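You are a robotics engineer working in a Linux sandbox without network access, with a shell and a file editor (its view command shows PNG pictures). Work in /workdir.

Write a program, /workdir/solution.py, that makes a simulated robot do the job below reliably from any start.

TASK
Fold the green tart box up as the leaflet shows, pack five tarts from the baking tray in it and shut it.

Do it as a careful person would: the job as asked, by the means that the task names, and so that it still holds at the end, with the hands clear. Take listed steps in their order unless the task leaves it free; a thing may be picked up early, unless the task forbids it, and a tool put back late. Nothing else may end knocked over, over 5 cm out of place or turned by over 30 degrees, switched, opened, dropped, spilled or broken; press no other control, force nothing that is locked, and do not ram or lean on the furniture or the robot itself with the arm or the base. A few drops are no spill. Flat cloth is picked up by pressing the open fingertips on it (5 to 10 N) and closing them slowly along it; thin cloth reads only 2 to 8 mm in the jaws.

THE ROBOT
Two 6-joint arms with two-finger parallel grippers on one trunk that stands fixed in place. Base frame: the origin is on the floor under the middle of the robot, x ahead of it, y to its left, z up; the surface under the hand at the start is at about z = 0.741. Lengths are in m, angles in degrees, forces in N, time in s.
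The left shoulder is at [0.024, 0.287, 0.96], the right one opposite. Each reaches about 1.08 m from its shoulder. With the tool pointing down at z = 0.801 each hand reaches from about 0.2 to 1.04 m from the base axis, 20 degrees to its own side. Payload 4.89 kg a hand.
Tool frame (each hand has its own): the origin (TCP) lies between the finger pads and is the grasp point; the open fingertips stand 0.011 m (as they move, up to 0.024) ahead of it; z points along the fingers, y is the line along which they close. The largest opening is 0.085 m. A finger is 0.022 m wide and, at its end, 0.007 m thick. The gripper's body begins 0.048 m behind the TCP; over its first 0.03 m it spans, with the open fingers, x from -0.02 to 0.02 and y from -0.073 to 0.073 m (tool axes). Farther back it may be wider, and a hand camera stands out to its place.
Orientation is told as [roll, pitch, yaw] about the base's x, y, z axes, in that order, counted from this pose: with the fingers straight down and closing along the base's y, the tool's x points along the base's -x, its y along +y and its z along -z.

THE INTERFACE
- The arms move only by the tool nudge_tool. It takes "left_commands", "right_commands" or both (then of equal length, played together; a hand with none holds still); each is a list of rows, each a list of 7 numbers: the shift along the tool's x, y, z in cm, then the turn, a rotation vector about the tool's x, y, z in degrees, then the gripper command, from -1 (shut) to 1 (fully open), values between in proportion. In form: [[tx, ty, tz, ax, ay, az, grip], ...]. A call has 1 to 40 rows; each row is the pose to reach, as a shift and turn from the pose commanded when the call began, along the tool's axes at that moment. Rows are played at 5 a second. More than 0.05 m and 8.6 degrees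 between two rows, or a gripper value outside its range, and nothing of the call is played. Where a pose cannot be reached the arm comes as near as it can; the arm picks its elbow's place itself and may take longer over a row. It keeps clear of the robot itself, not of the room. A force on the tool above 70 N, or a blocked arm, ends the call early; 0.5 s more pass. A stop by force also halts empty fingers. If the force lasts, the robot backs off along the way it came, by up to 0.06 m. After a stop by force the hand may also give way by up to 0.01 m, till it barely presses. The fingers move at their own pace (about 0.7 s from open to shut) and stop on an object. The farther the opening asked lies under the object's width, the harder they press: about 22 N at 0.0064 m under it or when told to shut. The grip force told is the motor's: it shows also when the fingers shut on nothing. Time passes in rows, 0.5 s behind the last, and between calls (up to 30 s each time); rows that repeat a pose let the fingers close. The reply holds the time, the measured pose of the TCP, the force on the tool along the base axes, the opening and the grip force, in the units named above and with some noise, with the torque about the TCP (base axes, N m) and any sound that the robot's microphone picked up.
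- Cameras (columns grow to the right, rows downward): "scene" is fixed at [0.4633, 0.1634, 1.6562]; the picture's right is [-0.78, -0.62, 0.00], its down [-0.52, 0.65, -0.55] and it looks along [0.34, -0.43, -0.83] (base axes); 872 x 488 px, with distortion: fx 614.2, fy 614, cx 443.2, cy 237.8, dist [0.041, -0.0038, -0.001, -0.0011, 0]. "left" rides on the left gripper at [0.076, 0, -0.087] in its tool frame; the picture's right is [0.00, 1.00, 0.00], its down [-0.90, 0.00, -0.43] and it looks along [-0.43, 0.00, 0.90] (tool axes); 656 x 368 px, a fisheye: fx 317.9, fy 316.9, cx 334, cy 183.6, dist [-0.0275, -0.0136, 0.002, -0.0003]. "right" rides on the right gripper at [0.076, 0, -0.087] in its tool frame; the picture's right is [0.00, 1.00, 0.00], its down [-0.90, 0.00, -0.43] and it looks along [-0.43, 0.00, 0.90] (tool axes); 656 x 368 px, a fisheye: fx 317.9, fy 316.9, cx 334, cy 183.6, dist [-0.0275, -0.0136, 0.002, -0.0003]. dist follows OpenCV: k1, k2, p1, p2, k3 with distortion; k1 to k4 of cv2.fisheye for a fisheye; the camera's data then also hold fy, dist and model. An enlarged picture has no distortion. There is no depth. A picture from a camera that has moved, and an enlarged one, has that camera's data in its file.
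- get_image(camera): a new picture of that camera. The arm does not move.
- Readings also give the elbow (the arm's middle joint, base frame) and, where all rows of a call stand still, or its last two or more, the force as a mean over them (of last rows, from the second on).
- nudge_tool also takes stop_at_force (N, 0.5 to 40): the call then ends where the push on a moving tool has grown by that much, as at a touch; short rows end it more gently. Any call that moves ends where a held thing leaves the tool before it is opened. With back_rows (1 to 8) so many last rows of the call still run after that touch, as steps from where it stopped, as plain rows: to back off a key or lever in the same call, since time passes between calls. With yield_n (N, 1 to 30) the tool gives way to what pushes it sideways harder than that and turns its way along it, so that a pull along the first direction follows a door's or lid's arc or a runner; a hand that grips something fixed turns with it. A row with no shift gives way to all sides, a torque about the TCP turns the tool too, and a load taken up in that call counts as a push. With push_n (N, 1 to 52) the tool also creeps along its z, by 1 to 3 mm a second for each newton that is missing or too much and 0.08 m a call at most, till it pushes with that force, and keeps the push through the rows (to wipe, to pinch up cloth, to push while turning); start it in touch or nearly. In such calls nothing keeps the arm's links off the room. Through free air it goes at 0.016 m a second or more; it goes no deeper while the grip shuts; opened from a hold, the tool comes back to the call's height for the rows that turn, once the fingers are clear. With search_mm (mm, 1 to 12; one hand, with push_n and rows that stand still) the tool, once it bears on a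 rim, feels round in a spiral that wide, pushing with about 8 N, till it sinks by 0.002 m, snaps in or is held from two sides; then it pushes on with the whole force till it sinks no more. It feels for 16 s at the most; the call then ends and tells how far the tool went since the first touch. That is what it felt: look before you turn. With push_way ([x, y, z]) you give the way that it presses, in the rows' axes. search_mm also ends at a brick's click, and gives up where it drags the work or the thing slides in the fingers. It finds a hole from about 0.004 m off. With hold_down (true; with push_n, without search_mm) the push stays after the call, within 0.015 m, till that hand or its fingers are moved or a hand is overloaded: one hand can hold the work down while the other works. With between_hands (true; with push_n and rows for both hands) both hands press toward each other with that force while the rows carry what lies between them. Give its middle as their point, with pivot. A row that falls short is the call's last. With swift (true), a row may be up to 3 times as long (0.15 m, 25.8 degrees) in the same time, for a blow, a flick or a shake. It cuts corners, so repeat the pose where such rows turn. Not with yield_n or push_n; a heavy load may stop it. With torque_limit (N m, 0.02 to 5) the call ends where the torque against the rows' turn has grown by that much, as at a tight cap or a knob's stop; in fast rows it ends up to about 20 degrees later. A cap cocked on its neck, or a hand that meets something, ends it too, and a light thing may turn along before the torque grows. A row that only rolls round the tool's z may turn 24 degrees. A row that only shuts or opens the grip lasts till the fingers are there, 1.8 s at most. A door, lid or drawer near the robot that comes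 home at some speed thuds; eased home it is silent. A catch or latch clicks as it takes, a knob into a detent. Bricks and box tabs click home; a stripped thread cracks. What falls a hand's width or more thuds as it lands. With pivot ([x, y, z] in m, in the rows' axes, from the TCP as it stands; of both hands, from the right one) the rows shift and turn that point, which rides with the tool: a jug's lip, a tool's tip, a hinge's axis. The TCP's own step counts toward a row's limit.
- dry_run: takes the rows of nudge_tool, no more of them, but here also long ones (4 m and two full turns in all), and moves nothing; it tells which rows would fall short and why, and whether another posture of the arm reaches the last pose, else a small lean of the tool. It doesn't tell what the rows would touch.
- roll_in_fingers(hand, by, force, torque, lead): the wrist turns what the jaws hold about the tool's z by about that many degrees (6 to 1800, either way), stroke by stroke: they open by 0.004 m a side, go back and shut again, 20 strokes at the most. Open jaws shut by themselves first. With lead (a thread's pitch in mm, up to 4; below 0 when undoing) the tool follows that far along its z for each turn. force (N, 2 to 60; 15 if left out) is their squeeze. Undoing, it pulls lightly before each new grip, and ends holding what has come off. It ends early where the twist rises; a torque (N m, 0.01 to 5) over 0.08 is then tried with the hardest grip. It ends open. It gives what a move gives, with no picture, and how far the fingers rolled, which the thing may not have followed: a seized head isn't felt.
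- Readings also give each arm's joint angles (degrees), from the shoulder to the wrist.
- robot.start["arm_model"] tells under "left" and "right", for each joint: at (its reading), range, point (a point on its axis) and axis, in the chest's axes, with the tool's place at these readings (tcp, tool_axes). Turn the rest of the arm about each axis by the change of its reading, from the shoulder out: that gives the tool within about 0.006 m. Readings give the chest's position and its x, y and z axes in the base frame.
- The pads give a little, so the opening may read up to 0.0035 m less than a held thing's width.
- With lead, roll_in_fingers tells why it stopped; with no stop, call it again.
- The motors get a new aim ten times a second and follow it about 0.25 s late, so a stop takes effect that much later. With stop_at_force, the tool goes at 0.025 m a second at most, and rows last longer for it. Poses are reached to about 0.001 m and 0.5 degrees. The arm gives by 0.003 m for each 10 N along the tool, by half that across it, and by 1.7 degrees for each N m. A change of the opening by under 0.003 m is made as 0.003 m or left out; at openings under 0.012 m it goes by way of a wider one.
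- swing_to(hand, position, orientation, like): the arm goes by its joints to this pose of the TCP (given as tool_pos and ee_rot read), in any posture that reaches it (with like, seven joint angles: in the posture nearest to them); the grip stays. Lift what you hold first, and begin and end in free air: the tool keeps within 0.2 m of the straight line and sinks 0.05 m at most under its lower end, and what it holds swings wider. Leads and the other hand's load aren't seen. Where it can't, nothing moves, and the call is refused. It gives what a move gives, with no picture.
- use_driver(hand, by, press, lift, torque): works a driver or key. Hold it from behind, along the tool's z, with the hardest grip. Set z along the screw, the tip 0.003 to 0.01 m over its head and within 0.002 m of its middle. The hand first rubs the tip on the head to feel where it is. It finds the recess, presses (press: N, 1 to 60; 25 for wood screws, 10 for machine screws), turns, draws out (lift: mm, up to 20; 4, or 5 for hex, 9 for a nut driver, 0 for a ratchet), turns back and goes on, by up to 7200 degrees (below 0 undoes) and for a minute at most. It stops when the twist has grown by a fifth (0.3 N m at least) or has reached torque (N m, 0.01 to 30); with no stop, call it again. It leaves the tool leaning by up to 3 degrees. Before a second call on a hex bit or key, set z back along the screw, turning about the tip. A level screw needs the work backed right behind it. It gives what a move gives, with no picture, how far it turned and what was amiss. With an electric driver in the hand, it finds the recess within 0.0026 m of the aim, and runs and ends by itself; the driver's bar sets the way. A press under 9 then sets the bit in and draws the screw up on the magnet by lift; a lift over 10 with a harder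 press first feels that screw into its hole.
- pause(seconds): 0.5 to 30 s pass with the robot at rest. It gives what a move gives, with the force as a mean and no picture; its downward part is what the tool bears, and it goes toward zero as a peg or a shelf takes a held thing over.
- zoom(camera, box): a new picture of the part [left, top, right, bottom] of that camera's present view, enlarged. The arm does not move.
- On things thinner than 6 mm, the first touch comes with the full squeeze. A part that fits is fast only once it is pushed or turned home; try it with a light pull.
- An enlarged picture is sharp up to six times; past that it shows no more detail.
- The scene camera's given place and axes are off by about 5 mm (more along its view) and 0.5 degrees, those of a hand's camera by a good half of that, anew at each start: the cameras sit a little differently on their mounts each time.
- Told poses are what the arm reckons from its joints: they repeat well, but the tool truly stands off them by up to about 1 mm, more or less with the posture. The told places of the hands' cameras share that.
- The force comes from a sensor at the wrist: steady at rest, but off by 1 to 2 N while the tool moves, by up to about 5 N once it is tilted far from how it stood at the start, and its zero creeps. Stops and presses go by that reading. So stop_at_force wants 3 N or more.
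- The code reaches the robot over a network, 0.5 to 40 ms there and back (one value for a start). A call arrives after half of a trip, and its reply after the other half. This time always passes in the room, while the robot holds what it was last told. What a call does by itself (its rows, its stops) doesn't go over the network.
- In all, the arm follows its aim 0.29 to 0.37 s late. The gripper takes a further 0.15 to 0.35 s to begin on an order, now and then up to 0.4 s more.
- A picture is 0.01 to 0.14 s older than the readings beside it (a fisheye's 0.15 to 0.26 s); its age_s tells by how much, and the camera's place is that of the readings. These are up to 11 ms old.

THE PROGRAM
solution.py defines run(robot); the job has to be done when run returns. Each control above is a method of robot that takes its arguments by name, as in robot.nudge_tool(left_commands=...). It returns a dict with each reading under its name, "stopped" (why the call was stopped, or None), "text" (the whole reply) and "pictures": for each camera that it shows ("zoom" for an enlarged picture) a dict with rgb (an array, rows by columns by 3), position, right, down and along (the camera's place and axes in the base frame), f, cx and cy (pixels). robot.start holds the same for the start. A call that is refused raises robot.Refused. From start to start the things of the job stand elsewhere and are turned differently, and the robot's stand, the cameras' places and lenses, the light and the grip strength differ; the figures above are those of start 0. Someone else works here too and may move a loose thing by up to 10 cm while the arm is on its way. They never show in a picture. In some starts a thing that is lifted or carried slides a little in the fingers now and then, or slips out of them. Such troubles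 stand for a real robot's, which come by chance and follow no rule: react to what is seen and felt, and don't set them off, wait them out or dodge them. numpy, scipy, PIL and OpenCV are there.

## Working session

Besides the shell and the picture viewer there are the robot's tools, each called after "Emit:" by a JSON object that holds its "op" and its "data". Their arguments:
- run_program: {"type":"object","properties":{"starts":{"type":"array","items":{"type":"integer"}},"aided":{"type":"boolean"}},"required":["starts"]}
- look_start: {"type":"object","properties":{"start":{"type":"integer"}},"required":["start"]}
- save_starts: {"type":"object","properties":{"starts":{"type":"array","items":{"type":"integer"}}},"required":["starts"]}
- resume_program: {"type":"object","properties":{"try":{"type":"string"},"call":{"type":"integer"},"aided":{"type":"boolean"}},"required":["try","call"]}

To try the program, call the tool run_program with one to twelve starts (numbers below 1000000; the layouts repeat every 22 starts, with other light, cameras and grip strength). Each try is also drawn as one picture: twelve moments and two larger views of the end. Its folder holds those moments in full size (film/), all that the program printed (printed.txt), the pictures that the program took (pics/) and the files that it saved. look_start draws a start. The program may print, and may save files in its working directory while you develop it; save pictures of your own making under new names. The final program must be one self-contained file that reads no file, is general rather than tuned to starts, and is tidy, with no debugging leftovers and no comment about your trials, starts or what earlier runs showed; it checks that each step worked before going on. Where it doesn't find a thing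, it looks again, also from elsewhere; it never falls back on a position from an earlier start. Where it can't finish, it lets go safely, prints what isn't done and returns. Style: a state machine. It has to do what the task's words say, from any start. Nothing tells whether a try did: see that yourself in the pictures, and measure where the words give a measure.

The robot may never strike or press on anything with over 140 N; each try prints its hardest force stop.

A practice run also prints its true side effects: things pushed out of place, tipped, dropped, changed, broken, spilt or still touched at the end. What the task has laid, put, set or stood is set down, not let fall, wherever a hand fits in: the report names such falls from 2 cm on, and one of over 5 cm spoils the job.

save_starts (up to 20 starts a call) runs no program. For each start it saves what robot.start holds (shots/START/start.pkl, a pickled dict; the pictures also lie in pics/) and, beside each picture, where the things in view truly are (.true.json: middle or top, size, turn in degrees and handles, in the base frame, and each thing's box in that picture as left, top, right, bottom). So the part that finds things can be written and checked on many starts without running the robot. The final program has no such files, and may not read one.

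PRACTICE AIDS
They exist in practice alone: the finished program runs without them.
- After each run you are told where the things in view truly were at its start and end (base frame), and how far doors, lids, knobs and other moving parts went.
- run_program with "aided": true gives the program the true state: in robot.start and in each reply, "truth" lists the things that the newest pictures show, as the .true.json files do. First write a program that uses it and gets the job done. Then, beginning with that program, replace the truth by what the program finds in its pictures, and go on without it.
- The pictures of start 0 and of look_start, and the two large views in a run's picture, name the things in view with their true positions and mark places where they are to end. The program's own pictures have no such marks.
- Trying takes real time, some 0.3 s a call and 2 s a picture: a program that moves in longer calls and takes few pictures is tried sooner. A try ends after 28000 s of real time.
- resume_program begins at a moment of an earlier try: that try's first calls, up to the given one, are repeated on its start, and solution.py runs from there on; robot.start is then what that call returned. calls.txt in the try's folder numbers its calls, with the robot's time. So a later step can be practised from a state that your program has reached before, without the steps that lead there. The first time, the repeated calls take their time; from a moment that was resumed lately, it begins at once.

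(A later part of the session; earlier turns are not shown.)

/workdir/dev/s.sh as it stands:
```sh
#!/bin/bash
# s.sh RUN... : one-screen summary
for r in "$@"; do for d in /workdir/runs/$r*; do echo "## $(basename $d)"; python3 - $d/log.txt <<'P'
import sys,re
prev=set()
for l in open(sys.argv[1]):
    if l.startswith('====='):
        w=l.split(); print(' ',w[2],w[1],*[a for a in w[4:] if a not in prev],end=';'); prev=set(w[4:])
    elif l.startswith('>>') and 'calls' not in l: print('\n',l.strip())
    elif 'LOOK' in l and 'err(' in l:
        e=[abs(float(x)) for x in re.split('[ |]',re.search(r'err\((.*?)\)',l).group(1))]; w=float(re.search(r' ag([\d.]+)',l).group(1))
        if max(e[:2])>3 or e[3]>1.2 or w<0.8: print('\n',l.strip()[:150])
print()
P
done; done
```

Emit:
{"op": "run_program", "data": {"starts": [1,2,3,4,6,16], "aided": true}}

```text
start 1: the program ran to its end; ended at 804 s after 366 calls; force stops 0; side effects: none; picture: runs/068_start1/film.png
truly, at the start (base frame, m): green tart box middle [0.714, -0.224, 0.745], turned 167.0 degrees; tart middle [0.749, 0.111, 0.758], turned -68.0 degrees; green tart box inside top [0.714, -0.226, 0.746], turned 167.0 degrees; tart middle [0.818, 0.139, 0.758], turned 32.0 degrees; tart middle [0.888, 0.167, 0.758], turned 132.0 degrees; tart middle [0.845, 0.072, 0.758], turned 82.0 degrees; tart middle [0.775, 0.044, 0.758], turned -18.0 degrees; green tart box back wall middle [0.687, -0.339, 0.745], turned to -0.0 degrees (shut 90.0, open 0.0); green tart box lid middle [0.661, -0.447, 0.745], turned to 0.0 degrees (shut 90.0, open 0.0); green tart box right back ear middle [0.578, -0.312, 0.745], turned to 0.0 degrees (shut 90.0, open 0.0); green tart box right lid wing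 middle [0.561, -0.427, 0.745], turned to 0.0 degrees (shut 90.0, open 0.0); green tart box left back ear middle [0.796, -0.364, 0.745], turned to 0.0 degrees (shut 90.0, open 0.0); green tart box left lid wing middle [0.759, -0.474, 0.745], turned to 0.0 degrees (shut 90.0, open 0.0); green tart box lid flap middle [0.636, -0.552, 0.745], turned to 0.0 degrees (shut 90.0, open 0.0); green tart box right side middle [0.605, -0.198, 0.745], turned to 0.0 degrees (shut 90.0, open 0.0); green tart box left side middle [0.823, -0.251, 0.745], turned to 0.0 degrees (shut 90.0, open 0.0)
truly, at the end (base frame, m): green tart box middle [0.673, -0.156, 0.745], turned 177.0 degrees; green tart box inside top [0.673, -0.158, 0.746], turned 177.0 degrees; green tart box wall top middle [0.677, -0.067, 0.796], turned to 83.8 degrees (shut 90.0, open 0.0); green tart box back wall middle [0.668, -0.247, 0.771], turned to 89.8 degrees (shut 90.0, open 0.0); green tart box front wall middle [0.678, -0.064, 0.771], turned to 89.5 degrees (shut 90.0, open 0.0); green tart box inner wall middle [0.677, -0.071, 0.772], turned to 95.4 degrees (shut 90.0, open 0.0); green tart box lid flap middle [0.677, -0.075, 0.77], turned to 88.3 degrees (shut 90.0, open 0.0); green tart box lid middle [0.673, -0.161, 0.793], turned to 91.9 degrees (shut 90.0, open 0.0); green tart box right back ear middle [0.61, -0.241, 0.771], turned to 89.6 degrees (shut 90.0, open 0.0); green tart box left side middle [0.76, -0.16, 0.771], turned to 89.4 degrees (shut 90.0, open 0.0); baking tray middle [0.832, 0.105, 0.748], turned -68.0 degrees; green tart box right lid wing middle [0.593, -0.154, 0.774], turned to 96.8 degrees (shut 90.0, open 0.0); green tart box right side middle [0.586, -0.152, 0.771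], turned to 89.4 degrees (shut 90.0, open 0.0); leaflet middle [1.074, -0.216, 0.876], turned -100.0 degrees
truly, parts that move: green tart box back wall turns from 90 (shut) to 0 (open) degrees: -0 at the start, -0.1 to 90.5 on the way, 89.8 at the end; green tart box lid turns from 90 (shut) to 0 (open) degrees: 0 at the start, -1.4 to 92 on the way, 91.9 at the end; green tart box right back ear turns from 90 (shut) to 0 (open) degrees: 0 at the start, -52.7 to 151.2 on the way, 89.6 at the end; green tart box right lid wing turns from 90 (shut) to 0 (open) degrees: 0 at the start, 0 to 165.6 on the way, 96.8 at the end; green tart box left back ear turns from 90 (shut) to 0 (open) degrees: 0 at the start, -45.3 to 148 on the way, 89.6 at the end; green tart box left lid wing turns from 90 (shut) to 0 (open) degrees: 0 at the start, 0 to 160.7 on the way, 93.8 at the end; green tart box lid flap turns from 90 (shut) to 0 (open) degrees: 0 at the start, -0.8 to 118.3 on the way, 88.3 at the end; green tart box right side turns from 90 (shut) to 0 (open) degrees: 0 at the start, 0 to 153.1 on the way, 89.4 at the end
Done: the box is folded, holds five tarts and is shut.
calls 366 real 832 BW90 LID92 NB90 NW97 FB90 FWG94 FL88 NS89 FS89 IW95 NF90 FW90 WT84 FF90

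start 2: the program ran to its end; ended at 870 s after 389 calls; force stops 0; side effects: none; picture: runs/068_start2/film.png
truly, at the start (base frame, m): green tart box middle [0.695, -0.361, 0.733], turned 176.0 degrees; tart middle [0.752, 0.046, 0.747], turned -95.0 degrees; green tart box inside top [0.694, -0.363, 0.735], turned 176.0 degrees; tart middle [0.715, -0.051, 0.747], turned -45.0 degrees; tart middle [0.82, 0.078, 0.747], turned 165.0 degrees; tart middle [0.85, 0.013, 0.747], turned 115.0 degrees; tart middle [0.782, -0.019, 0.747], turned -145.0 degrees; green tart box right side middle [0.583, -0.353, 0.733], turned to 0.0 degrees (shut 90.0, open 0.0); green tart box right front ear middle [0.591, -0.236, 0.733], turned to -0.0 degrees (shut 90.0, open 0.0); green tart box front wall middle [0.703, -0.244, 0.733], turned to -0.0 degrees (shut 90.0, open 0.0); green tart box wall top middle [0.705, -0.215, 0.733], turned to -0.0 degrees (shut 90.0, open 0.0); green tart box right back ear middle [0.574, -0.47, 0.733], turned to 0.0 degrees (shut 90.0, open 0.0); green tart box inner wall middle [0.707, -0.187, 0.733], turned to 0.0 degrees (shut 90.0, open 0.0); green tart box back wall middle [0.686, -0.478, 0.733], turned to -0.0 degrees (shut 90.0, open 0.0); green tart box left side middle [0.806, -0.369, 0.733], turned to 0.0 degrees (shut 90.0, open 0.0); green tart box left front ear middle [0.815, -0.252, 0.733], turned to -0.0 degrees (shut 90.0, open 0.0)
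truly, at the end (base frame, m): green tart box inside top [0.652, -0.222, 0.735], turned 175.0 degrees; green tart box wall top middle [0.66, -0.132, 0.785], turned to 87.0 degrees (shut 90.0, open 0.0); green tart box back wall middle [0.645, -0.312, 0.759], turned to 89.2 degrees (shut 90.0, open 0.0); green tart box front wall middle [0.66, -0.128, 0.759], turned to 89.4 degrees (shut 90.0, open 0.0); green tart box inner wall middle [0.659, -0.136, 0.76], turned to 92.2 degrees (shut 90.0, open 0.0); green tart box lid middle [0.652, -0.226, 0.781], turned to 93.0 degrees (shut 90.0, open 0.0); green tart box lid flap middle [0.659, -0.139, 0.757], turned to 87.0 degrees (shut 90.0, open 0.0); baking tray middle [0.767, 0.014, 0.737], turned 115.0 degrees; green tart box left side middle [0.739, -0.227, 0.759], turned to 89.5 degrees (shut 90.0, open 0.0); green tart box right lid wing middle [0.572, -0.217, 0.761], turned to 93.6 degrees (shut 90.0, open 0.0); green tart box right side middle [0.566, -0.213, 0.759], turned to 89.5 degrees (shut 90.0, open 0.0); leaflet middle [0.991, -0.324, 0.865], turned -97.0 degrees
truly, parts that move: green tart box right side turns from 90 (shut) to 0 (open) degrees: 0 at the start, 0 to 154.3 on the way, 89.5 at the end; green tart box right front ear turns from 90 (shut) to 0 (open) degrees: -0 at the start, -57.1 to 150.2 on the way, 89.6 at the end; green tart box front wall turns from 90 (shut) to 0 (open) degrees: -0 at the start, -0 to 90.5 on the way, 89.4 at the end; green tart box wall top turns from 90 (shut) to 0 (open) degrees: -0 at the start, -0.4 to 97.8 on the way, 87 at the end; green tart box right back ear turns from 90 (shut) to 0 (open) degrees: 0 at the start, -57.1 to 151.9 on the way, 89.5 at the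 end; green tart box inner wall turns from 90 (shut) to 0 (open) degrees: 0 at the start, 0 to 109.2 on the way, 92.2 at the end; green tart box back wall turns from 90 (shut) to 0 (open) degrees: -0 at the start, -0.2 to 90.5 on the way, 89.2 at the end; green tart box left side turns from 90 (shut) to 0 (open) degrees: 0 at the start, 0 to 151.8 on the way, 89.5 at the end
shut_lid: the lid stands at 120 degrees
Done: the box is folded, holds five tarts and is shut.
calls 389 real 928 NS90 NF90 FW89 WT87 NB90 IW92 BW89 FS90 FF90 FB90 LID93 NW94 FWG96 FL87

start 3: the program ran to its end; ended at 868 s after 386 calls; force stops 0; side effects: none; picture: runs/068_start3/film.png
truly, at the start (base frame, m): green tart box middle [0.748, -0.212, 0.747], turned -170.0 degrees; tart middle [0.884, 0.201, 0.76], turned -111.0 degrees; green tart box inside top [0.749, -0.214, 0.748], turned -170.0 degrees; tart middle [0.896, 0.13, 0.76], turned -161.0 degrees; tart middle [0.958, 0.213, 0.76], turned 149.0 degrees; tart middle [0.97, 0.142, 0.76], turned 99.0 degrees; tart middle [0.822, 0.118, 0.76], turned -61.0 degrees; green tart box right side middle [0.638, -0.232, 0.747], turned to 0.0 degrees (shut 90.0, open 0.0); green tart box right back ear middle [0.659, -0.347, 0.747], turned to 0.0 degrees (shut 90.0, open 0.0); green tart box right front ear middle [0.617, -0.116, 0.747], turned to -0.0 degrees (shut 90.0, open 0.0); green tart box back wall middle [0.769, -0.327, 0.747], turned to -0.0 degrees (shut 90.0, open 0.0); green tart box front wall middle [0.727, -0.097, 0.747], turned to -0.0 degrees (shut 90.0, open 0.0); green tart box right lid wing middle [0.689, -0.459, 0.747], turned to 0.0 degrees (shut 90.0, open 0.0); green tart box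 wall top middle [0.722, -0.068, 0.747], turned to -0.0 degrees (shut 90.0, open 0.0); green tart box inner wall middle [0.717, -0.04, 0.747], turned to 0.0 degrees (shut 90.0, open 0.0); green tart box lid middle [0.789, -0.438, 0.747], turned to 0.0 degrees (shut 90.0, open 0.0)
truly, at the end (base frame, m): green tart box inside top [0.69, -0.16, 0.748], turned -177.0 degrees; green tart box wall top middle [0.686, -0.07, 0.798], turned to 85.3 degrees (shut 90.0, open 0.0); green tart box back wall middle [0.695, -0.25, 0.772], turned to 89.1 degrees (shut 90.0, open 0.0); green tart box lid middle [0.691, -0.164, 0.795], turned to 92.3 degrees (shut 90.0, open 0.0); green tart box front wall middle [0.685, -0.067, 0.772], turned to 89.5 degrees (shut 90.0, open 0.0); green tart box inner wall middle [0.686, -0.074, 0.773], turned to 93.8 degrees (shut 90.0, open 0.0); green tart box lid flap middle [0.686, -0.078, 0.772], turned to 87.8 degrees (shut 90.0, open 0.0); green tart box right back ear middle [0.637, -0.25, 0.772], turned to 89.5 degrees (shut 90.0, open 0.0); green tart box left side middle [0.777, -0.154, 0.772], turned to 89.4 degrees (shut 90.0, open 0.0); green tart box right lid wing middle [0.61, -0.165, 0.776], turned to 94.9 degrees (shut 90.0, open 0.0); green tart box right side middle [0.604, -0.163, 0.772], turned to 89.4 degrees (shut 90.0, open 0.0); baking tray middle [0.89, 0.166, 0.75], turned 99.0 degrees; leaflet middle [1.09, -0.212, 0.878], turned -80.0 degrees
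truly, parts that move: green tart box right side turns from 90 (shut) to 0 (open) degrees: 0 at the start, 0 to 154.3 on the way, 89.4 at the end; green tart box right back ear turns from 90 (shut) to 0 (open) degrees: 0 at the start, -57 to 151.9 on the way, 89.5 at the end; green tart box right front ear turns from 90 (shut) to 0 (open) degrees: -0 at the start, -57 to 149.9 on the way, 89.6 at the end; green tart box back wall turns from 90 (shut) to 0 (open) degrees: -0 at the start, -0.1 to 90.5 on the way, 89.1 at the end; green tart box front wall turns from 90 (shut) to 0 (open) degrees: -0 at the start, -0 to 90.5 on the way, 89.5 at the end; green tart box right lid wing turns from 90 (shut) to 0 (open) degrees: 0 at the start, 0 to 162.5 on the way, 94.9 at the end; green tart box wall top turns from 90 (shut) to 0 (open) degrees: -0 at the start, -0.6 to 97.8 on the way, 85.3 at the end; green tart box inner wall turns from 90 (shut) to 0 (open) degrees: 0 at the start, 0 to 106.7 on the way, 93.8 at the end
shut_lid: the lid stands at 104 degrees
shut_lid: the lid stands at 108 degrees
Not done: shut lid
calls 386 real 942 NS89 NB90 NF90 BW89 FW90 NW95 WT85 IW94 LID92 FB90 FS89 FWG95 FL88 FF90

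start 4: the program ran to its end; ended at 892 s after 403 calls; force stops 0; side effects: none; picture: runs/068_start4/film.png
truly, at the start (base frame, m): green tart box middle [0.766, -0.144, 0.746], turned -173.0 degrees; tart middle [0.746, 0.22, 0.76], turned 62.0 degrees; green tart box inside top [0.766, -0.145, 0.748], turned -173.0 degrees; tart middle [0.792, 0.28, 0.76], turned 162.0 degrees; tart middle [0.803, 0.176, 0.76], turned 112.0 degrees; tart middle [0.757, 0.117, 0.76], turned 12.0 degrees; tart middle [0.7, 0.161, 0.76], turned -38.0 degrees; green tart box right side middle [0.655, -0.156, 0.746], turned to 0.0 degrees (shut 90.0, open 0.0); green tart box right back ear middle [0.668, -0.272, 0.746], turned to 0.0 degrees (shut 90.0, open 0.0); green tart box right front ear middle [0.642, -0.04, 0.746], turned to -0.0 degrees (shut 90.0, open 0.0); green tart box right lid wing middle [0.692, -0.386, 0.746], turned to 0.0 degrees (shut 90.0, open 0.0); green tart box back wall middle [0.78, -0.26, 0.746], turned to -0.0 degrees (shut 90.0, open 0.0); baking tray middle [0.775, 0.198, 0.75], turned -38.0 degrees; green tart box front wall middle [0.753, -0.027, 0.746], turned to -0.0 degrees (shut 90.0, open 0.0); green tart box lid middle [0.792, -0.371, 0.746], turned to 0.0 degrees (shut 90.0, open 0.0); green tart box wall top middle [0.75, 0.002, 0.746], turned to -0.0 degrees (shut 90.0, open 0.0)
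truly, at the end (base frame, m): green tart box inside top [0.69, -0.149, 0.748], turned -171.0 degrees; green tart box wall top middle [0.675, -0.06, 0.798], turned to 86.5 degrees (shut 90.0, open 0.0); green tart box back wall middle [0.704, -0.239, 0.772], turned to 87.8 degrees (shut 90.0, open 0.0); green tart box front wall middle [0.674, -0.057, 0.772], turned to 89.4 degrees (shut 90.0, open 0.0); green tart box inner wall middle [0.676, -0.064, 0.773], turned to 92.7 degrees (shut 90.0, open 0.0); green tart box lid middle [0.69, -0.154, 0.794], turned to 94.4 degrees (shut 90.0, open 0.0); green tart box lid flap middle [0.676, -0.068, 0.77], turned to 85.4 degrees (shut 90.0, open 0.0); green tart box left side middle [0.775, -0.133, 0.772], turned to 89.6 degrees (shut 90.0, open 0.0); baking tray middle [0.775, 0.198, 0.75], turned -38.0 degrees; green tart box right lid wing middle [0.611, -0.165, 0.774], turned to 95.3 degrees (shut 90.0, open 0.0); green tart box right side middle [0.604, -0.162, 0.772], turned to 89.6 degrees (shut 90.0, open 0.0); leaflet middle [1.061, -0.312, 0.878], turned -85.0 degrees
truly, parts that move: green tart box right side turns from 90 (shut) to 0 (open) degrees: 0 at the start, 0 to 153.9 on the way, 89.6 at the end; green tart box right back ear turns from 90 (shut) to 0 (open) degrees: 0 at the start, -55.8 to 151.9 on the way, 89.5 at the end; green tart box right front ear turns from 90 (shut) to 0 (open) degrees: -0 at the start, -55.8 to 150.4 on the way, 89.6 at the end; green tart box right lid wing turns from 90 (shut) to 0 (open) degrees: 0 at the start, 0 to 163.6 on the way, 95.3 at the end; green tart box back wall turns from 90 (shut) to 0 (open) degrees: -0 at the start, -0.2 to 90.5 on the way, 87.8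 at the end; green tart box front wall turns from 90 (shut) to 0 (open) degrees: -0 at the start, -0 to 90.5 on the way, 89.4 at the end; green tart box lid turns from 90 (shut) to 0 (open) degrees: 0 at the start, -1.5 to 94.4 on the way, 94.4 at the end; green tart box wall top turns from 90 (shut) to 0 (open) degrees: -0 at the start, -0.5 to 97.9 on the way, 86.5 at the end
shut_lid: the lid stands at 85 degrees
Done: the box is folded, holds five tarts and is shut.
calls 403 real 980 NS90 NB90 NF90 NW95 BW88 FW89 LID94 WT86 IW93 FS90 FB90 FF90 FWG96 FL85

start 6: the program ran to its end; ended at 814 s after 364 calls; force stops 0; side effects: none; picture: runs/068_start6/film.png
truly, at the start (base frame, m): green tart box middle [0.759, -0.252, 0.741], turned 153.0 degrees; tart middle [0.754, 0.205, 0.754], turned 41.0 degrees; green tart box inside top [0.758, -0.253, 0.742], turned 153.0 degrees; tart middle [0.689, 0.166, 0.754], turned -59.0 degrees; tart middle [0.79, 0.143, 0.754], turned 91.0 degrees; tart middle [0.818, 0.243, 0.754], turned 141.0 degrees; tart middle [0.726, 0.104, 0.754], turned -9.0 degrees; green tart box right back ear middle [0.606, -0.304, 0.741], turned to 0.0 degrees (shut 90.0, open 0.0); baking tray middle [0.772, 0.174, 0.744], turned -59.0 degrees; green tart box right side middle [0.66, -0.2, 0.741], turned to 0.0 degrees (shut 90.0, open 0.0); green tart box back wall middle [0.705, -0.356, 0.741], turned to -0.0 degrees (shut 90.0, open 0.0); green tart box right lid wing middle [0.561, -0.411, 0.741], turned to 0.0 degrees (shut 90.0, open 0.0); green tart box lid middle [0.654, -0.455, 0.741], turned to -0.0 degrees (shut 90.0, open 0.0); green tart box left back ear middle [0.805, -0.407, 0.741], turned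 to 0.0 degrees (shut 90.0, open 0.0); green tart box right front ear middle [0.714, -0.096, 0.741], turned to -0.0 degrees (shut 90.0, open 0.0); green tart box left side middle [0.859, -0.303, 0.741], turned to -0.0 degrees (shut 90.0, open 0.0)
truly, at the end (base frame, m): green tart box inside top [0.686, -0.16, 0.742], turned -176.0 degrees; green tart box wall top middle [0.679, -0.07, 0.792], turned to 83.8 degrees (shut 90.0, open 0.0); green tart box back wall middle [0.693, -0.25, 0.766], turned to 89.1 degrees (shut 90.0, open 0.0); green tart box front wall middle [0.679, -0.067, 0.766], turned to 89.5 degrees (shut 90.0, open 0.0); green tart box inner wall middle [0.679, -0.074, 0.767], turned to 95.3 degrees (shut 90.0, open 0.0); green tart box lid middle [0.686, -0.164, 0.79], turned to 92.0 degrees (shut 90.0, open 0.0); green tart box lid flap middle [0.68, -0.078, 0.767], turned to 88.1 degrees (shut 90.0, open 0.0); green tart box right back ear middle [0.635, -0.251, 0.767], turned to 89.5 degrees (shut 90.0, open 0.0); green tart box left side middle [0.772, -0.152, 0.766], turned to 89.4 degrees (shut 90.0, open 0.0); baking tray middle [0.772, 0.174, 0.744], turned -59.0 degrees; green tart box right lid wing middle [0.607, -0.168, 0.77], turned to 96.3 degrees (shut 90.0, open 0.0); green tart box right side middle [0.599, -0.165, 0.766], turned to 89.4 degrees (shut 90.0, open 0.0); leaflet middle [1.097, -0.233, 0.872], turned -89.0 degrees
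truly, parts that move: green tart box right back ear turns from 90 (shut) to 0 (open) degrees: 0 at the start, -55.9 to 152.5 on the way, 89.5 at the end; green tart box right side turns from 90 (shut) to 0 (open) degrees: 0 at the start, 0 to 154 on the way, 89.4 at the end; green tart box back wall turns from 90 (shut) to 0 (open) degrees: -0 at the start, -0.2 to 90.5 on the way, 89.1 at the end; green tart box right lid wing turns from 90 (shut) to 0 (open) degrees: 0 at the start, 0 to 164.7 on the way, 96.3 at the end; green tart box lid turns from 90 (shut) to 0 (open) degrees: -0 at the start, -1.5 to 92 on the way, 92 at the end; green tart box left back ear turns from 90 (shut) to 0 (open) degrees: 0 at the start, -43.3 to 148.5 on the way, 89.5 at the end; green tart box right front ear turns from 90 (shut) to 0 (open) degrees: -0 at the start, -56 to 150.4 on the way, 89.6 at the end; green tart box left side turns from 90 (shut) to 0 (open) degrees: -0 at the start, -0 to 150.6 on the way, 89.4 at the end
Done: the box is folded, holds five tarts and is shut.
calls 364 real 850 NB90 NS89 BW89 NW96 LID92 FB90 NF90 FS89 FWG94 FW90 WT84 FF90 IW95 FL88

start 16: the program ran to its end; ended at 816 s after 379 calls; force stops 0; side effects: none; picture: runs/068_start16/film.png
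truly, at the start (base frame, m): green tart box middle [0.74, -0.173, 0.744], turned 143.0 degrees; tart middle [0.745, 0.114, 0.757], turned -81.0 degrees; green tart box inside top [0.739, -0.175, 0.745], turned 143.0 degrees; tart middle [0.893, 0.084, 0.757], turned 79.0 degrees; tart middle [0.907, 0.155, 0.757], turned 129.0 degrees; tart middle [0.819, 0.099, 0.757], turned 179.0 degrees; tart middle [0.833, 0.169, 0.757], turned -131.0 degrees; green tart box right back ear middle [0.581, -0.2, 0.744], turned to 0.0 degrees (shut 90.0, open 0.0); green tart box back wall middle [0.67, -0.267, 0.744], turned to -0.0 degrees (shut 90.0, open 0.0); green tart box right side middle [0.65, -0.106, 0.744], turned to 0.0 degrees (shut 90.0, open 0.0); green tart box right lid wing middle [0.52, -0.299, 0.744], turned to 0.0 degrees (shut 90.0, open 0.0); green tart box lid middle [0.604, -0.357, 0.744], turned to -0.0 degrees (shut 90.0, open 0.0); green tart box left back ear middle [0.761, -0.334, 0.744], turned to 0.0 degrees (shut 90.0, open 0.0); green tart box left side middle [0.83, -0.24, 0.744], turned to -0.0 degrees (shut 90.0, open 0.0); green tart box right front ear middle [0.721, -0.012, 0.744], turned to -0.0 degrees (shut 90.0, open 0.0); green tart box front wall middle [0.81, -0.079, 0.744], turned to -0.0 degrees (shut 90.0, open 0.0)
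truly, at the end (base frame, m): green tart box middle [0.69, -0.173, 0.744], turned 172.0 degrees; tart middle [0.716, -0.223, 0.756], turned -126.0 degrees; green tart box inside top [0.69, -0.175, 0.745], turned 172.0 degrees; tart middle [0.649, -0.216, 0.756], turned 128.0 degrees; tart middle [0.69, -0.175, 0.756], turned 28.0 degrees; tart middle [0.731, -0.138, 0.756], turned 174.0 degrees; tart middle [0.663, -0.128, 0.756], turned 73.0 degrees; green tart box lid flap middle [0.654, -0.437, 0.902], turned to 56.7 degrees (shut 90.0, open 0.0); baking tray middle [0.826, 0.134, 0.747], turned 79.0 degrees; green tart box left lid wing middle [0.743, -0.374, 0.844], turned to 95.4 degrees (shut 90.0, open 0.0); green tart box lid middle [0.662, -0.373, 0.826], turned to 7.2 degrees (shut 90.0, open 0.0); green tart box right lid wing middle [0.584, -0.352, 0.844], turned to 95.0 degrees (shut 90.0, open 0.0); green tart box left back ear middle [0.735, -0.271, 0.77], turned to 83.7 degrees (shut 90.0, open 0.0); green tart box back wall middle [0.674, -0.285, 0.758], turned to 32.3 degrees (shut 90.0, open 0.0); green tart box right back ear middle [0.619, -0.256, 0.77], turned to 83.7 degrees (shut 90.0, open 0.0); green tart box left side middle [0.776, -0.185, 0.77], turned to 88.9 degrees (shut 90.0, open 0.0)
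truly, parts that move: green tart box right back ear turns from 90 (shut) to 0 (open) degrees: 0 at the start, -53.4 to 151.2 on the way, 83.7 at the end; green tart box back wall turns from 90 (shut) to 0 (open) degrees: -0 at the start, -0.1 to 90.5 on the way, 32.3 at the end; green tart box right side turns from 90 (shut) to 0 (open) degrees: 0 at the start, 0 to 153.2 on the way, 88.9 at the end; green tart box right lid wing turns from 90 (shut) to 0 (open) degrees: 0 at the start, 0 to 162.7 on the way, 95 at the end; green tart box lid turns from 90 (shut) to 0 (open) degrees: -0 at the start, -1.4 to 19.8 on the way, 7.2 at the end; green tart box left back ear turns from 90 (shut) to 0 (open) degrees: 0 at the start, -43.9 to 149.6 on the way, 83.7 at the end; green tart box left side turns from 90 (shut) to 0 (open) degrees: -0 at the start, -0 to 150.8 on the way, 88.9 at the end; green tart box right front ear turns from 90 (shut) to 0 (open) degrees: -0 at the start, -53.4 to 151.8 on the way, 89.6 at the end
pack_tarts: no more tarts are seen
pack_tarts: no more tarts are seen
Not done: pack tarts, shut lid
calls 379 real 826 NB84 BW32 NS89 NW95 LID7 FB84 FS89 NF90 FW89 FWG95 WT86 FF90 IW93 FL57
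```

```bash
cd /workdir; dev/s.sh 068 | cut -c1-900
```

```text
## 068_start1
  0 survey;  18 raise_sides;  78 fold_back_ears NB-26 FB-20 NS84 FS87 NF-26 FF-20;  97 fold_front_ears NB81 FB79 NS79 FS80;  115 raise_front_wall NS78 FS78 NF81 FF83;  140 lock_front_wall NS81 IW1 FW44;  181 raise_back_wall NB80 FB78 NS90 FS90 IW89 NF90 FW89 WT91 FF90;  209 fold_wings BW37 LID6 NB84 FB84 NS89 FS89 IW95 FW90 WT84;  248 fold_flap BW38 LID7 NB85 NW97 FB85 FWG94;  260 pack_tarts BW31 LID8 NB83 FB83 FL57;  347 shut_lid;
 >> Done: the box is folded, holds five tarts and is shut.
  366 end BW90 LID92 NB90 FB90 FL88;
## 068_start16
  0 survey;  18 raise_sides;  77 fold_back_ears NB-26 NS84 FB-20 FS87 NF-26 FF-20;  96 fold_front_ears NB81 NS80 FB80 FS80;  114 raise_front_wall NS78 FS78 NF81 FF83;  139 lock_front_wall NB80 NS81 FW45 IW1;  168 raise_back_wall NS90 FB79 FS90 NF90 FW89 WT90 FF90 IW89;  196 fold_wings NB85 BW37 NS89 LID6 FB85 FS89 WT86 IW93;
 LOOK 199 (691 -173 172.0) err(1.0 0.1 -0.1|0.0) ag0.79
  235 fold_flap BW38 NW95 LID8 FWG95;  247 pack_tarts NB84 BW32 LID7 FB84 FL57;
 >> pack_tarts: no more tarts are seen
  363 pack_tarts;
 >> pack_tarts: no more tarts are seen

 >> Not done: pack tarts, shut lid
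  379 end;
## 068_start2
  0 survey;  18 raise_sides;  79 fold_back_ears NS84 NF-29 NB-29 FS88 FF-22 FB-22;  98 fold_front_ears NS80 NB81 FS80 FB80;  116 raise_front_wall NS78 NF80 FS79 FF82;
 LOOK 134 (651 -344 173.7) err(0.5 -0.1 0.4|-0.1) ag0.76
  140 lock_front_wall NS81 FW45 IW1;  181 raise_back_wall NS90 NF90 FW89 WT91 IW89 FS90 FF90;  209 fold_wings NS89 WT87 NB84 IW92 BW36 FS89 FB84 LID7;  248 fold_flap NB85 BW37 FB85 LID8 NW94 FWG96;  260 pack_tarts NB84 BW32 FB84 FL56;  346 shut_lid;
 >> shut_lid: the lid stands at 120 degrees
  370 shut_lid NB90 BW90 FB90 LID92 FL88;
 >> Done: the box is folded, holds five tarts and is shut.
  389 end NS90 BW89 FS90 LID93 FL87;
## 068_start3
  0 survey;  18 raise_sides;  79 fold_back_ears NS85 NB-29 NF-29 FB-20 FS87 FF-20;  97 fold_front_ears NS81 NB81 FB80 FS80;  115 raise_front_wall NS78 NF80 FS79 FF81;  140 lock_front_wall NS81 FW44 IW1 FB79;  169 raise_back_wall NS90 NF90 FW89 WT91 IW88 FS90 FF90;  197 fold_wings NS89 NB85 BW38 FW90 WT85 IW94 LID8 FB85 FS89;  236 fold_flap NB84 BW36 FW89 NW95 FB84 FWG95;  248 pack_tarts NB83 BW31 FB83 FL58;  341 shut_lid;
 >> shut_lid: the lid stands at 104 degrees
  365 shut_lid NB90 BW89 FW90 LID92 FB90 FL88;
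 >> shut_lid: the lid stands at 108 degrees

 >> Not done: shut lid
  386 end;
## 068_start4
  0 survey;  18 raise_sides;  79 fold_back_ears NS85 NB-28 NF-28 FS88 FB-21 FF-22;  98 fold_front_ears NS80 NB81 FS80 FB80;  116 raise_front_wall NS78 NF80 FS78 FF81;  140 lock_front_wall NS81 FW45 IW1;  181 raise_back_wall NS90 NF90 FW89 WT90 IW89 FS90 FF90;  209 fold_wings NS89 NB85 BW37 LID8 WT86 IW93 FS89 FB85;  248 fold_flap NW96 BW36 FWG96;
 LOOK 251 (696 -159 189.5) err(-0.6 -0.3 0.2|1.5) ag0.93
  260 pack_tarts NB84 BW32 FB84 FL57;  360 shut_lid;
 >> shut_lid: the lid stands at 85 degrees
  384 shut_lid NS90 NB90 NW95 BW88 LID94 FS90 FB90 FL86;
 >> Done: the box is folded, holds five tarts and is shut.
  403 end FL85;
## 068_start6
  0 survey;  18 raise_sides;  78 fold_back_ears NB-28 NS84 FB-19 NF-28 FS87 FF-19;  97 fold_front_ears NB81 NS80 FB79 FS80;  115 raise_front_wall NS78 NF80 FS78 FF83;  140 lock_front_wall NS81 FW45 IW1;  181 raise_back_wall NS90 NF90 FS90 FW89 WT91 FF90 IW88;  209 fold_wings NB84 NS89 BW38 LID6 FB84 FS89 FW90 WT84 IW95;  248 fold_flap BW37 NW96 LID7 FWG94;
 LOOK 251 (688 -163 184.5) err(-0.3 -0.6 -0.6|0.5) ag0.78
  260 pack_tarts BW33 FL57;  345 shut_lid;
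 >> Done: the box is folded, holds five tarts and is shut.
  364 end NB90 BW89 LID92 FB90 FL88;
```

```bash
cd /workdir && wc -l src/*.py && cat src/1_core.py src/2_box.py
```

```text
  227 src/1_core.py
  140 src/2_box.py
  275 src/3_vision.py
  149 src/4_job.py
  560 src/5_steps.py
 1351 total
"""Fold the green tart box as its leaflet shows, pack five tarts in it and shut it.

Lengths are in mm, angles in degrees, forces in N. Most moves are written in the
box's own frame: its origin lies on the table under the middle of the base, X points
to the near side (toward the robot), Y to the lid, Z up.
"""
import re
from collections import Counter, namedtuple

import cv2
import numpy as np
from scipy.ndimage import map_coordinates
from scipy.spatial.transform import Rotation

LEFT, RIGHT, SCENE = 'left', 'right', 'scene'
X, Y, Z = np.eye(3)


class Setback(Exception):
    """A step did not go as planned: let go, look again and carry on from what is seen."""


# ---------------------------------------------------------------- geometry

def sin(angle):
    return np.sin(np.radians(angle))


def cos(angle):
    return np.cos(np.radians(angle))


def unit(vector):
    return np.asarray(vector, float) / np.linalg.norm(vector)


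def bearing(vector):
    return np.degrees(np.arctan2(vector[1], vector[0]))


def wrapped(angle):
    return (angle + 180) % 360 - 180


def turn(axis, angle):
    return Rotation.from_rotvec(unit(axis) * angle, degrees=True).as_matrix()


def tool(along, camera):
    """Tool axes with the fingers along one direction and the camera toward another."""
    z = unit(along)
    y = unit(np.cross(z, camera))
    return np.stack([np.cross(y, z), y, z], axis=1)


def leaning(tilt, toward, camera):
    """Tool axes with the fingers tilted from straight down toward a level direction."""
    return tool(sin(tilt) * unit(toward) - cos(tilt) * Z, camera)


# ---------------------------------------------------------------- hands

Pose = namedtuple('Pose', 'at axes opening')

OPEN = 85.0
PAD = 6.5            # a finger's thickness at its tip
FINGER = 12.3        # and farther up
HALF_WIDTH = 11.0    # half of a finger's width
TOOL_DOWN = np.diag([-1.0, 1.0, -1.0])


def tip_length(opening):
    """How far the fingertips stand ahead of the TCP."""
    return np.sqrt(57.15 ** 2 - (opening / 2 - 5.2) ** 2) - 33.0


def tip_pose(point, axes, opening=0.0, contact=(0, 0, 0)):
    """The pose that brings a contact (tool axes, from between the fingertips) to a point."""
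    return Pose(point - axes @ (contact + tip_length(opening) * Z), axes, opening)


def shifted(pose, shift):
    return pose._replace(at=pose.at + shift)


def backed(pose, distance):
    return shifted(pose, -distance * pose.axes[:, 2])


def opened(pose, opening):
    return pose._replace(opening=opening)


def between(start, poses, step, swing):
    """The poses, with enough others between them to keep every row short."""
    path = []
    for goal in poses:
        spin = Rotation.from_matrix(start.axes.T @ goal.axes).as_rotvec(degrees=True)
        way = goal.at - start.at
        count = int(np.ceil(max(np.linalg.norm(way) / step, np.linalg.norm(spin) / swing, 1)))
        for share in np.arange(1, count + 1) / count:
            axes = start.axes @ Rotation.from_rotvec(spin * share, degrees=True).as_matrix()
            opening = start.opening + share * (goal.opening - start.opening)
            path.append(Pose(start.at + share * way, axes, opening))
        start = goal
    return path


class Hands:
    """Moves the two hands through poses given in the base frame."""

    def __init__(self, robot):
        self.robot, self.reply = robot, robot.start
        self.aim = {hand: self.pose(hand) for hand in (LEFT, RIGHT)}
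        self.tare = {hand: np.zeros(3) for hand in (LEFT, RIGHT)}
        self.gripping = set()
        self.clicks = 0

    def pose(self, hand):
        angles = self.reply[f'{hand}_ee_rot']
        axes = Rotation.from_euler('xyz', angles, degrees=True).as_matrix() @ TOOL_DOWN
        return Pose(1000 * np.array(self.reply[f'{hand}_tool_pos']), axes,
                    1000 * self.reply[f'{hand}_opening'])

    def tip(self, hand, contact=(0, 0, 0)):
        at, axes, opening = self.pose(hand)
        return at + axes @ (contact + tip_length(opening) * Z)

    def force(self, hand):
        """The force on the tool, counted from its last rest in free air."""
        reading = self.reply.get(f'{hand}_mean force', self.reply[f'{hand}_ft_force'])
        return np.array(reading) - self.tare[hand]

    def squeeze(self, hand):
        return self.reply[f'{hand}_grasp_force']

    def sync(self, hand):
        self.aim[hand] = opened(self.pose(hand), self.aim[hand].opening)

    def note(self, reply):
        self.reply = reply
        self.clicks += str(reply.get('heard', '')).count('click')

    def wait(self, seconds):
        self.note(self.robot.pause(seconds=seconds))

    def rows(self, hand, path):
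        at, axes, _ = self.aim[hand]
        return [np.r_[axes.T @ (pose.at - at) / 10,
                      Rotation.from_matrix(axes.T @ pose.axes).as_rotvec(degrees=True),
                      np.clip(2 * pose.opening / OPEN - 1, -1, 1)].tolist() for pose in path]

    def play(self, paths, **options):
        """Play one path a hand, row by row. Tells whether a touch ended it."""
        while paths:
            paths = {hand: between(self.aim[hand], path, 42, 8.2) for hand, path in paths.items()}
            count = min(max(map(len, paths.values())), 40)
            parts = {hand: (path + path[-1:] * count)[:count] for hand, path in paths.items()}
            rows = {f'{hand}_commands': self.rows(hand, part) for hand, part in parts.items()}
            self.note(self.robot.nudge_tool(**rows, **options))
            stopped = self.reply['stopped'] or ''
            for hand, part in parts.items():
                self.aim[hand] = part[-1]
                give = 0.6 * np.linalg.norm(self.force(hand))
                short = np.linalg.norm(self.pose(hand).at - part[-1].at) - give
                if stopped or 'push_n' in options:
                    self.sync(hand)
                elif short > 4:
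                    self.fell_short(hand, short)
            if any(self.pose(hand).opening < 1 for hand in self.gripping):
                raise Setback('the card slipped out of the fingers')
            if 'as was asked' in stopped:
                return True
            # Fingers that only rested on something also report that it left them.
            if stopped and 'held thing' not in stopped:
                raise Setback(stopped)
            row = re.search(r'row ([1-9]\d*)', stopped)
            done = int(row[1]) if row else count
            paths = {hand: path[done:] for hand, path in paths.items() if path[done:]}
        return False

    def fell_short(self, hand, distance):
        self.sync(hand)
        if distance > 30:
            raise Setback(f'the {hand} hand fell {distance:.0f} mm short of its aim')

    def move(self, hand, poses, step=40, swing=8, **options):
        return self.play({hand: between(self.aim[hand], poses, step, swing)}, **options)

    def travel(self, **ways):
        """Move empty hands to places in free air, and take the forces there as zero."""
        self.play({hand: poses + poses[-1:] * 2 for hand, poses in ways.items()})
        for hand in ways:
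            self.sync(hand)
            self.tare[hand] = self.tare[hand] + self.force(hand)

    def touch(self, hand, pose, force=4, step=2):
        """Creep toward a pose; tell whether something was met on the way."""
        return self.move(hand, [pose] * 2, step, stop_at_force=force)

    def press(self, hand, force, poses=None, keep=True, **options):
        """Bear straight down with a force, standing still or along some poses."""
        down = (self.aim[hand].axes.T @ -Z).tolist()
        return self.move(hand, poses or [self.aim[hand]] * 5, push_n=force, push_way=down,
                         hold_down=keep, **options)

    def set_opening(self, hand, opening):
        self.gripping.discard(hand)
        self.move(hand, [opened(self.aim[hand], opening)] * 4)

    def clasp(self, hand, thinnest=1, thickest=7):
        self.set_opening(hand, 0)
        if not thinnest < self.pose(hand).opening < thickest:
            raise Setback(f'the {hand} hand has not got the card')
        self.gripping.add(hand)

    def withdraw(self, hand, distance, way=Z):
        """Leave a contact in a straight line."""
        goal = shifted(self.aim[hand], distance * way)
        for _ in range(3):
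            rows = self.rows(hand, between(self.aim[hand], [goal] * 3, 20, 8))
            self.note(self.robot.nudge_tool(**{f'{hand}_commands': rows}))
            self.sync(hand)
            if not self.reply['stopped']:
                break


# ---------------------------------------------------------------- the box

Panel = namedtuple('Panel', 'parent hinge outward corners')

CARD = 3.0
HALF_X, HALF_Y = 86.5, 91.5     # from the middle of the base to its creases
WALL = 51.0                     # the height of sides and walls
EAR_Y, EAR = 88.2, 59.0         # where an ear is hinged, and its length
LID, LID_HALF = 173.0, 81.7
WING = 42.3                     # the depth of the lid's wings and flap
SQUARE = 90.0                   # the angle of a panel that the others hold in place
SIDES = {'near': 1, 'far': -1}


def cut_blank():
    """The panels of the flat blank, each after the panel that it is hinged to."""
    def strip(parent, start, end, half, end_half=None):
        end_half = end_half or half
        corners = [(-half, start), (half, start), (end_half, end), (-end_half, end)]
        return Panel(parent, start * Y, np.sign(end) * Y, np.array(corners))

    lid_start = HALF_Y + WALL
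    panels = {
        'base': strip(None, -HALF_Y, HALF_Y, HALF_X),
        'front wall': strip('base', -HALF_Y, -142.5, HALF_X),
        'wall top': strip('front wall', -142.5, -149.3, 83),
        'inner wall': strip('wall top', -149.3, -199.8, 83, 80),
        'back wall': strip('base', HALF_Y, lid_start, HALF_X),
        'lid': strip('back wall', lid_start, lid_start + LID, LID_HALF),
        'flap': strip('lid', lid_start + LID, lid_start + LID + WING, 76, 65),
    }
    side = [(HALF_X, -EAR_Y), (HALF_X + WALL, -EAR_Y), (HALF_X + WALL, EAR_Y), (HALF_X, EAR_Y)]
    ear = [(90, EAR_Y), (135.5, EAR_Y), (135.5, 127), (125, EAR_Y + EAR), (90, EAR_Y + EAR)]
    wing = [(LID_HALF, 150), (107, 165), (LID_HALF + WING, 196), (LID_HALF + WING, 291),
            (LID_HALF, 307)]
    for name, sx in SIDES.items():
        panels[f'{name} side'] = Panel('base', sx * HALF_X * X, sx * X, np.array(side) * (sx, 1))
        panels[f'{name} wing'] = Panel('lid', sx * LID_HALF * X, sx * X, np.array(wing) * (sx, 1))
        for end, sy in (('front', -1), ('back', 1)):
            panels[f'{name} {end} ear'] = Panel(f'{name} side', sy * EAR_Y * Y, sy * Y,
                                                np.array(ear) * (sx, sy))
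    return panels


def rim_points(corners, spacing=9.0):
    """Points round a panel, in the middle of the card's thickness."""
    sides = zip(corners, np.roll(corners, -1, axis=0))
    rim = np.vstack([np.linspace(a, b, int(np.linalg.norm(b - a) / spacing) + 1, endpoint=False)
                     for a, b in sides])
    return np.c_[rim, np.full(len(rim), CARD / 2)]


PANELS = cut_blank()
RIMS = {name: rim_points(panel.corners) for name, panel in PANELS.items()}


class Frame:
    """A level frame on the table."""

    def __init__(self, origin, yaw):
        self.origin, self.yaw, self.axes = np.array(origin, float), yaw, turn(Z, yaw)

    def world(self, points):
        return self.origin + np.asarray(points, float) @ self.axes.T

    def local(self, points):
        return (points - self.origin) @ self.axes

    def pose(self, point, axes, opening=0.0, contact=(0, 0, 0)):
        return tip_pose(self.world(point), self.axes @ axes, opening, contact)

    def beside(self, x=0.0, y=0.0, yaw=0.0):
        return Frame(self.world((x, y, 0)), self.yaw + yaw)


class Box(Frame):
    """Where the box stands ('x', 'y', 'z', 'yaw') and how far each panel is folded."""

    def __init__(self, values):
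        self.values = {**dict.fromkeys(PANELS, 0.0), **values}
        super().__init__([self.values[name] for name in 'xyz'], self.values['yaw'])

    def __getitem__(self, name):
        return self.values[name]

    def having(self, values):
        return Box({**self.values, **values})

    def placed(self, frame):
        return self.having({'x': frame.origin[0], 'y': frame.origin[1], 'yaw': frame.yaw})

    def panels(self):
        """Each panel's rim and normal, in the base frame."""
        folds = {}
        for name, panel in PANELS.items():
            axes, origin = folds.get(panel.parent, (self.axes, self.origin))
            fold = turn(np.cross(panel.outward, Z), self[name])
            hinge = panel.hinge + CARD / 2 * Z
            folds[name] = axes @ fold, origin + axes @ (hinge - fold @ hinge)
        return [(RIMS[name] @ axes.T + origin, axes[:, 2]) for name, (axes, origin) in folds.items()]

    def rim(self):
        return np.vstack([rim for rim, _ in self.panels()])


def shut_fingers():
    """Points on the outside of the shut fingers, in tool axes from their tip."""
    blocks = ((HALF_WIDTH, PAD, 0, 37.5), (8.5, FINGER, 6.5, 37.5), (14, 14, 37.5, 60))
    return np.array([point for x, y, low, high in blocks for z in np.arange(low, high, 1.5)
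                     for share in np.linspace(-1, 1, 7) for sign in (-1, 1)
                     for point in ((share * x, sign * y, -z), (sign * x, share * y, -z))])


class Crease:
    """A spot on a panel's hinge, in some frame. The panel folds from outward to inward."""

    FINGERS = shut_fingers()

    def __init__(self, frame, spot, outward, inward, length, half_span):
        self.frame, self.spot = frame, np.array(spot, float)
        self.outward, self.inward = outward, inward
        self.length, self.half_span = length, half_span

    def along(self, angle):
        return cos(angle) * self.outward + sin(angle) * self.inward

    def back(self, angle, radius):
        """A point on the back of the panel."""
        return self.spot + radius * self.along(angle) + CARD / 2 * self.along(angle - 90)

    def push(self, angle, radius, axes):
        """The pose in which the shut fingers just touch the back of the panel."""
        tip, normal = radius * self.along(angle), self.along(angle + 90)
        points = tip + self.FINGERS @ axes.T
        over = ((points @ self.along(angle) < self.length)
                & (np.abs(points @ np.cross(self.outward, self.inward)) < self.half_span))
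        depth = (points[over] @ normal).max() + CARD / 2
        return self.frame.pose(self.spot + tip - depth * normal, axes)
```

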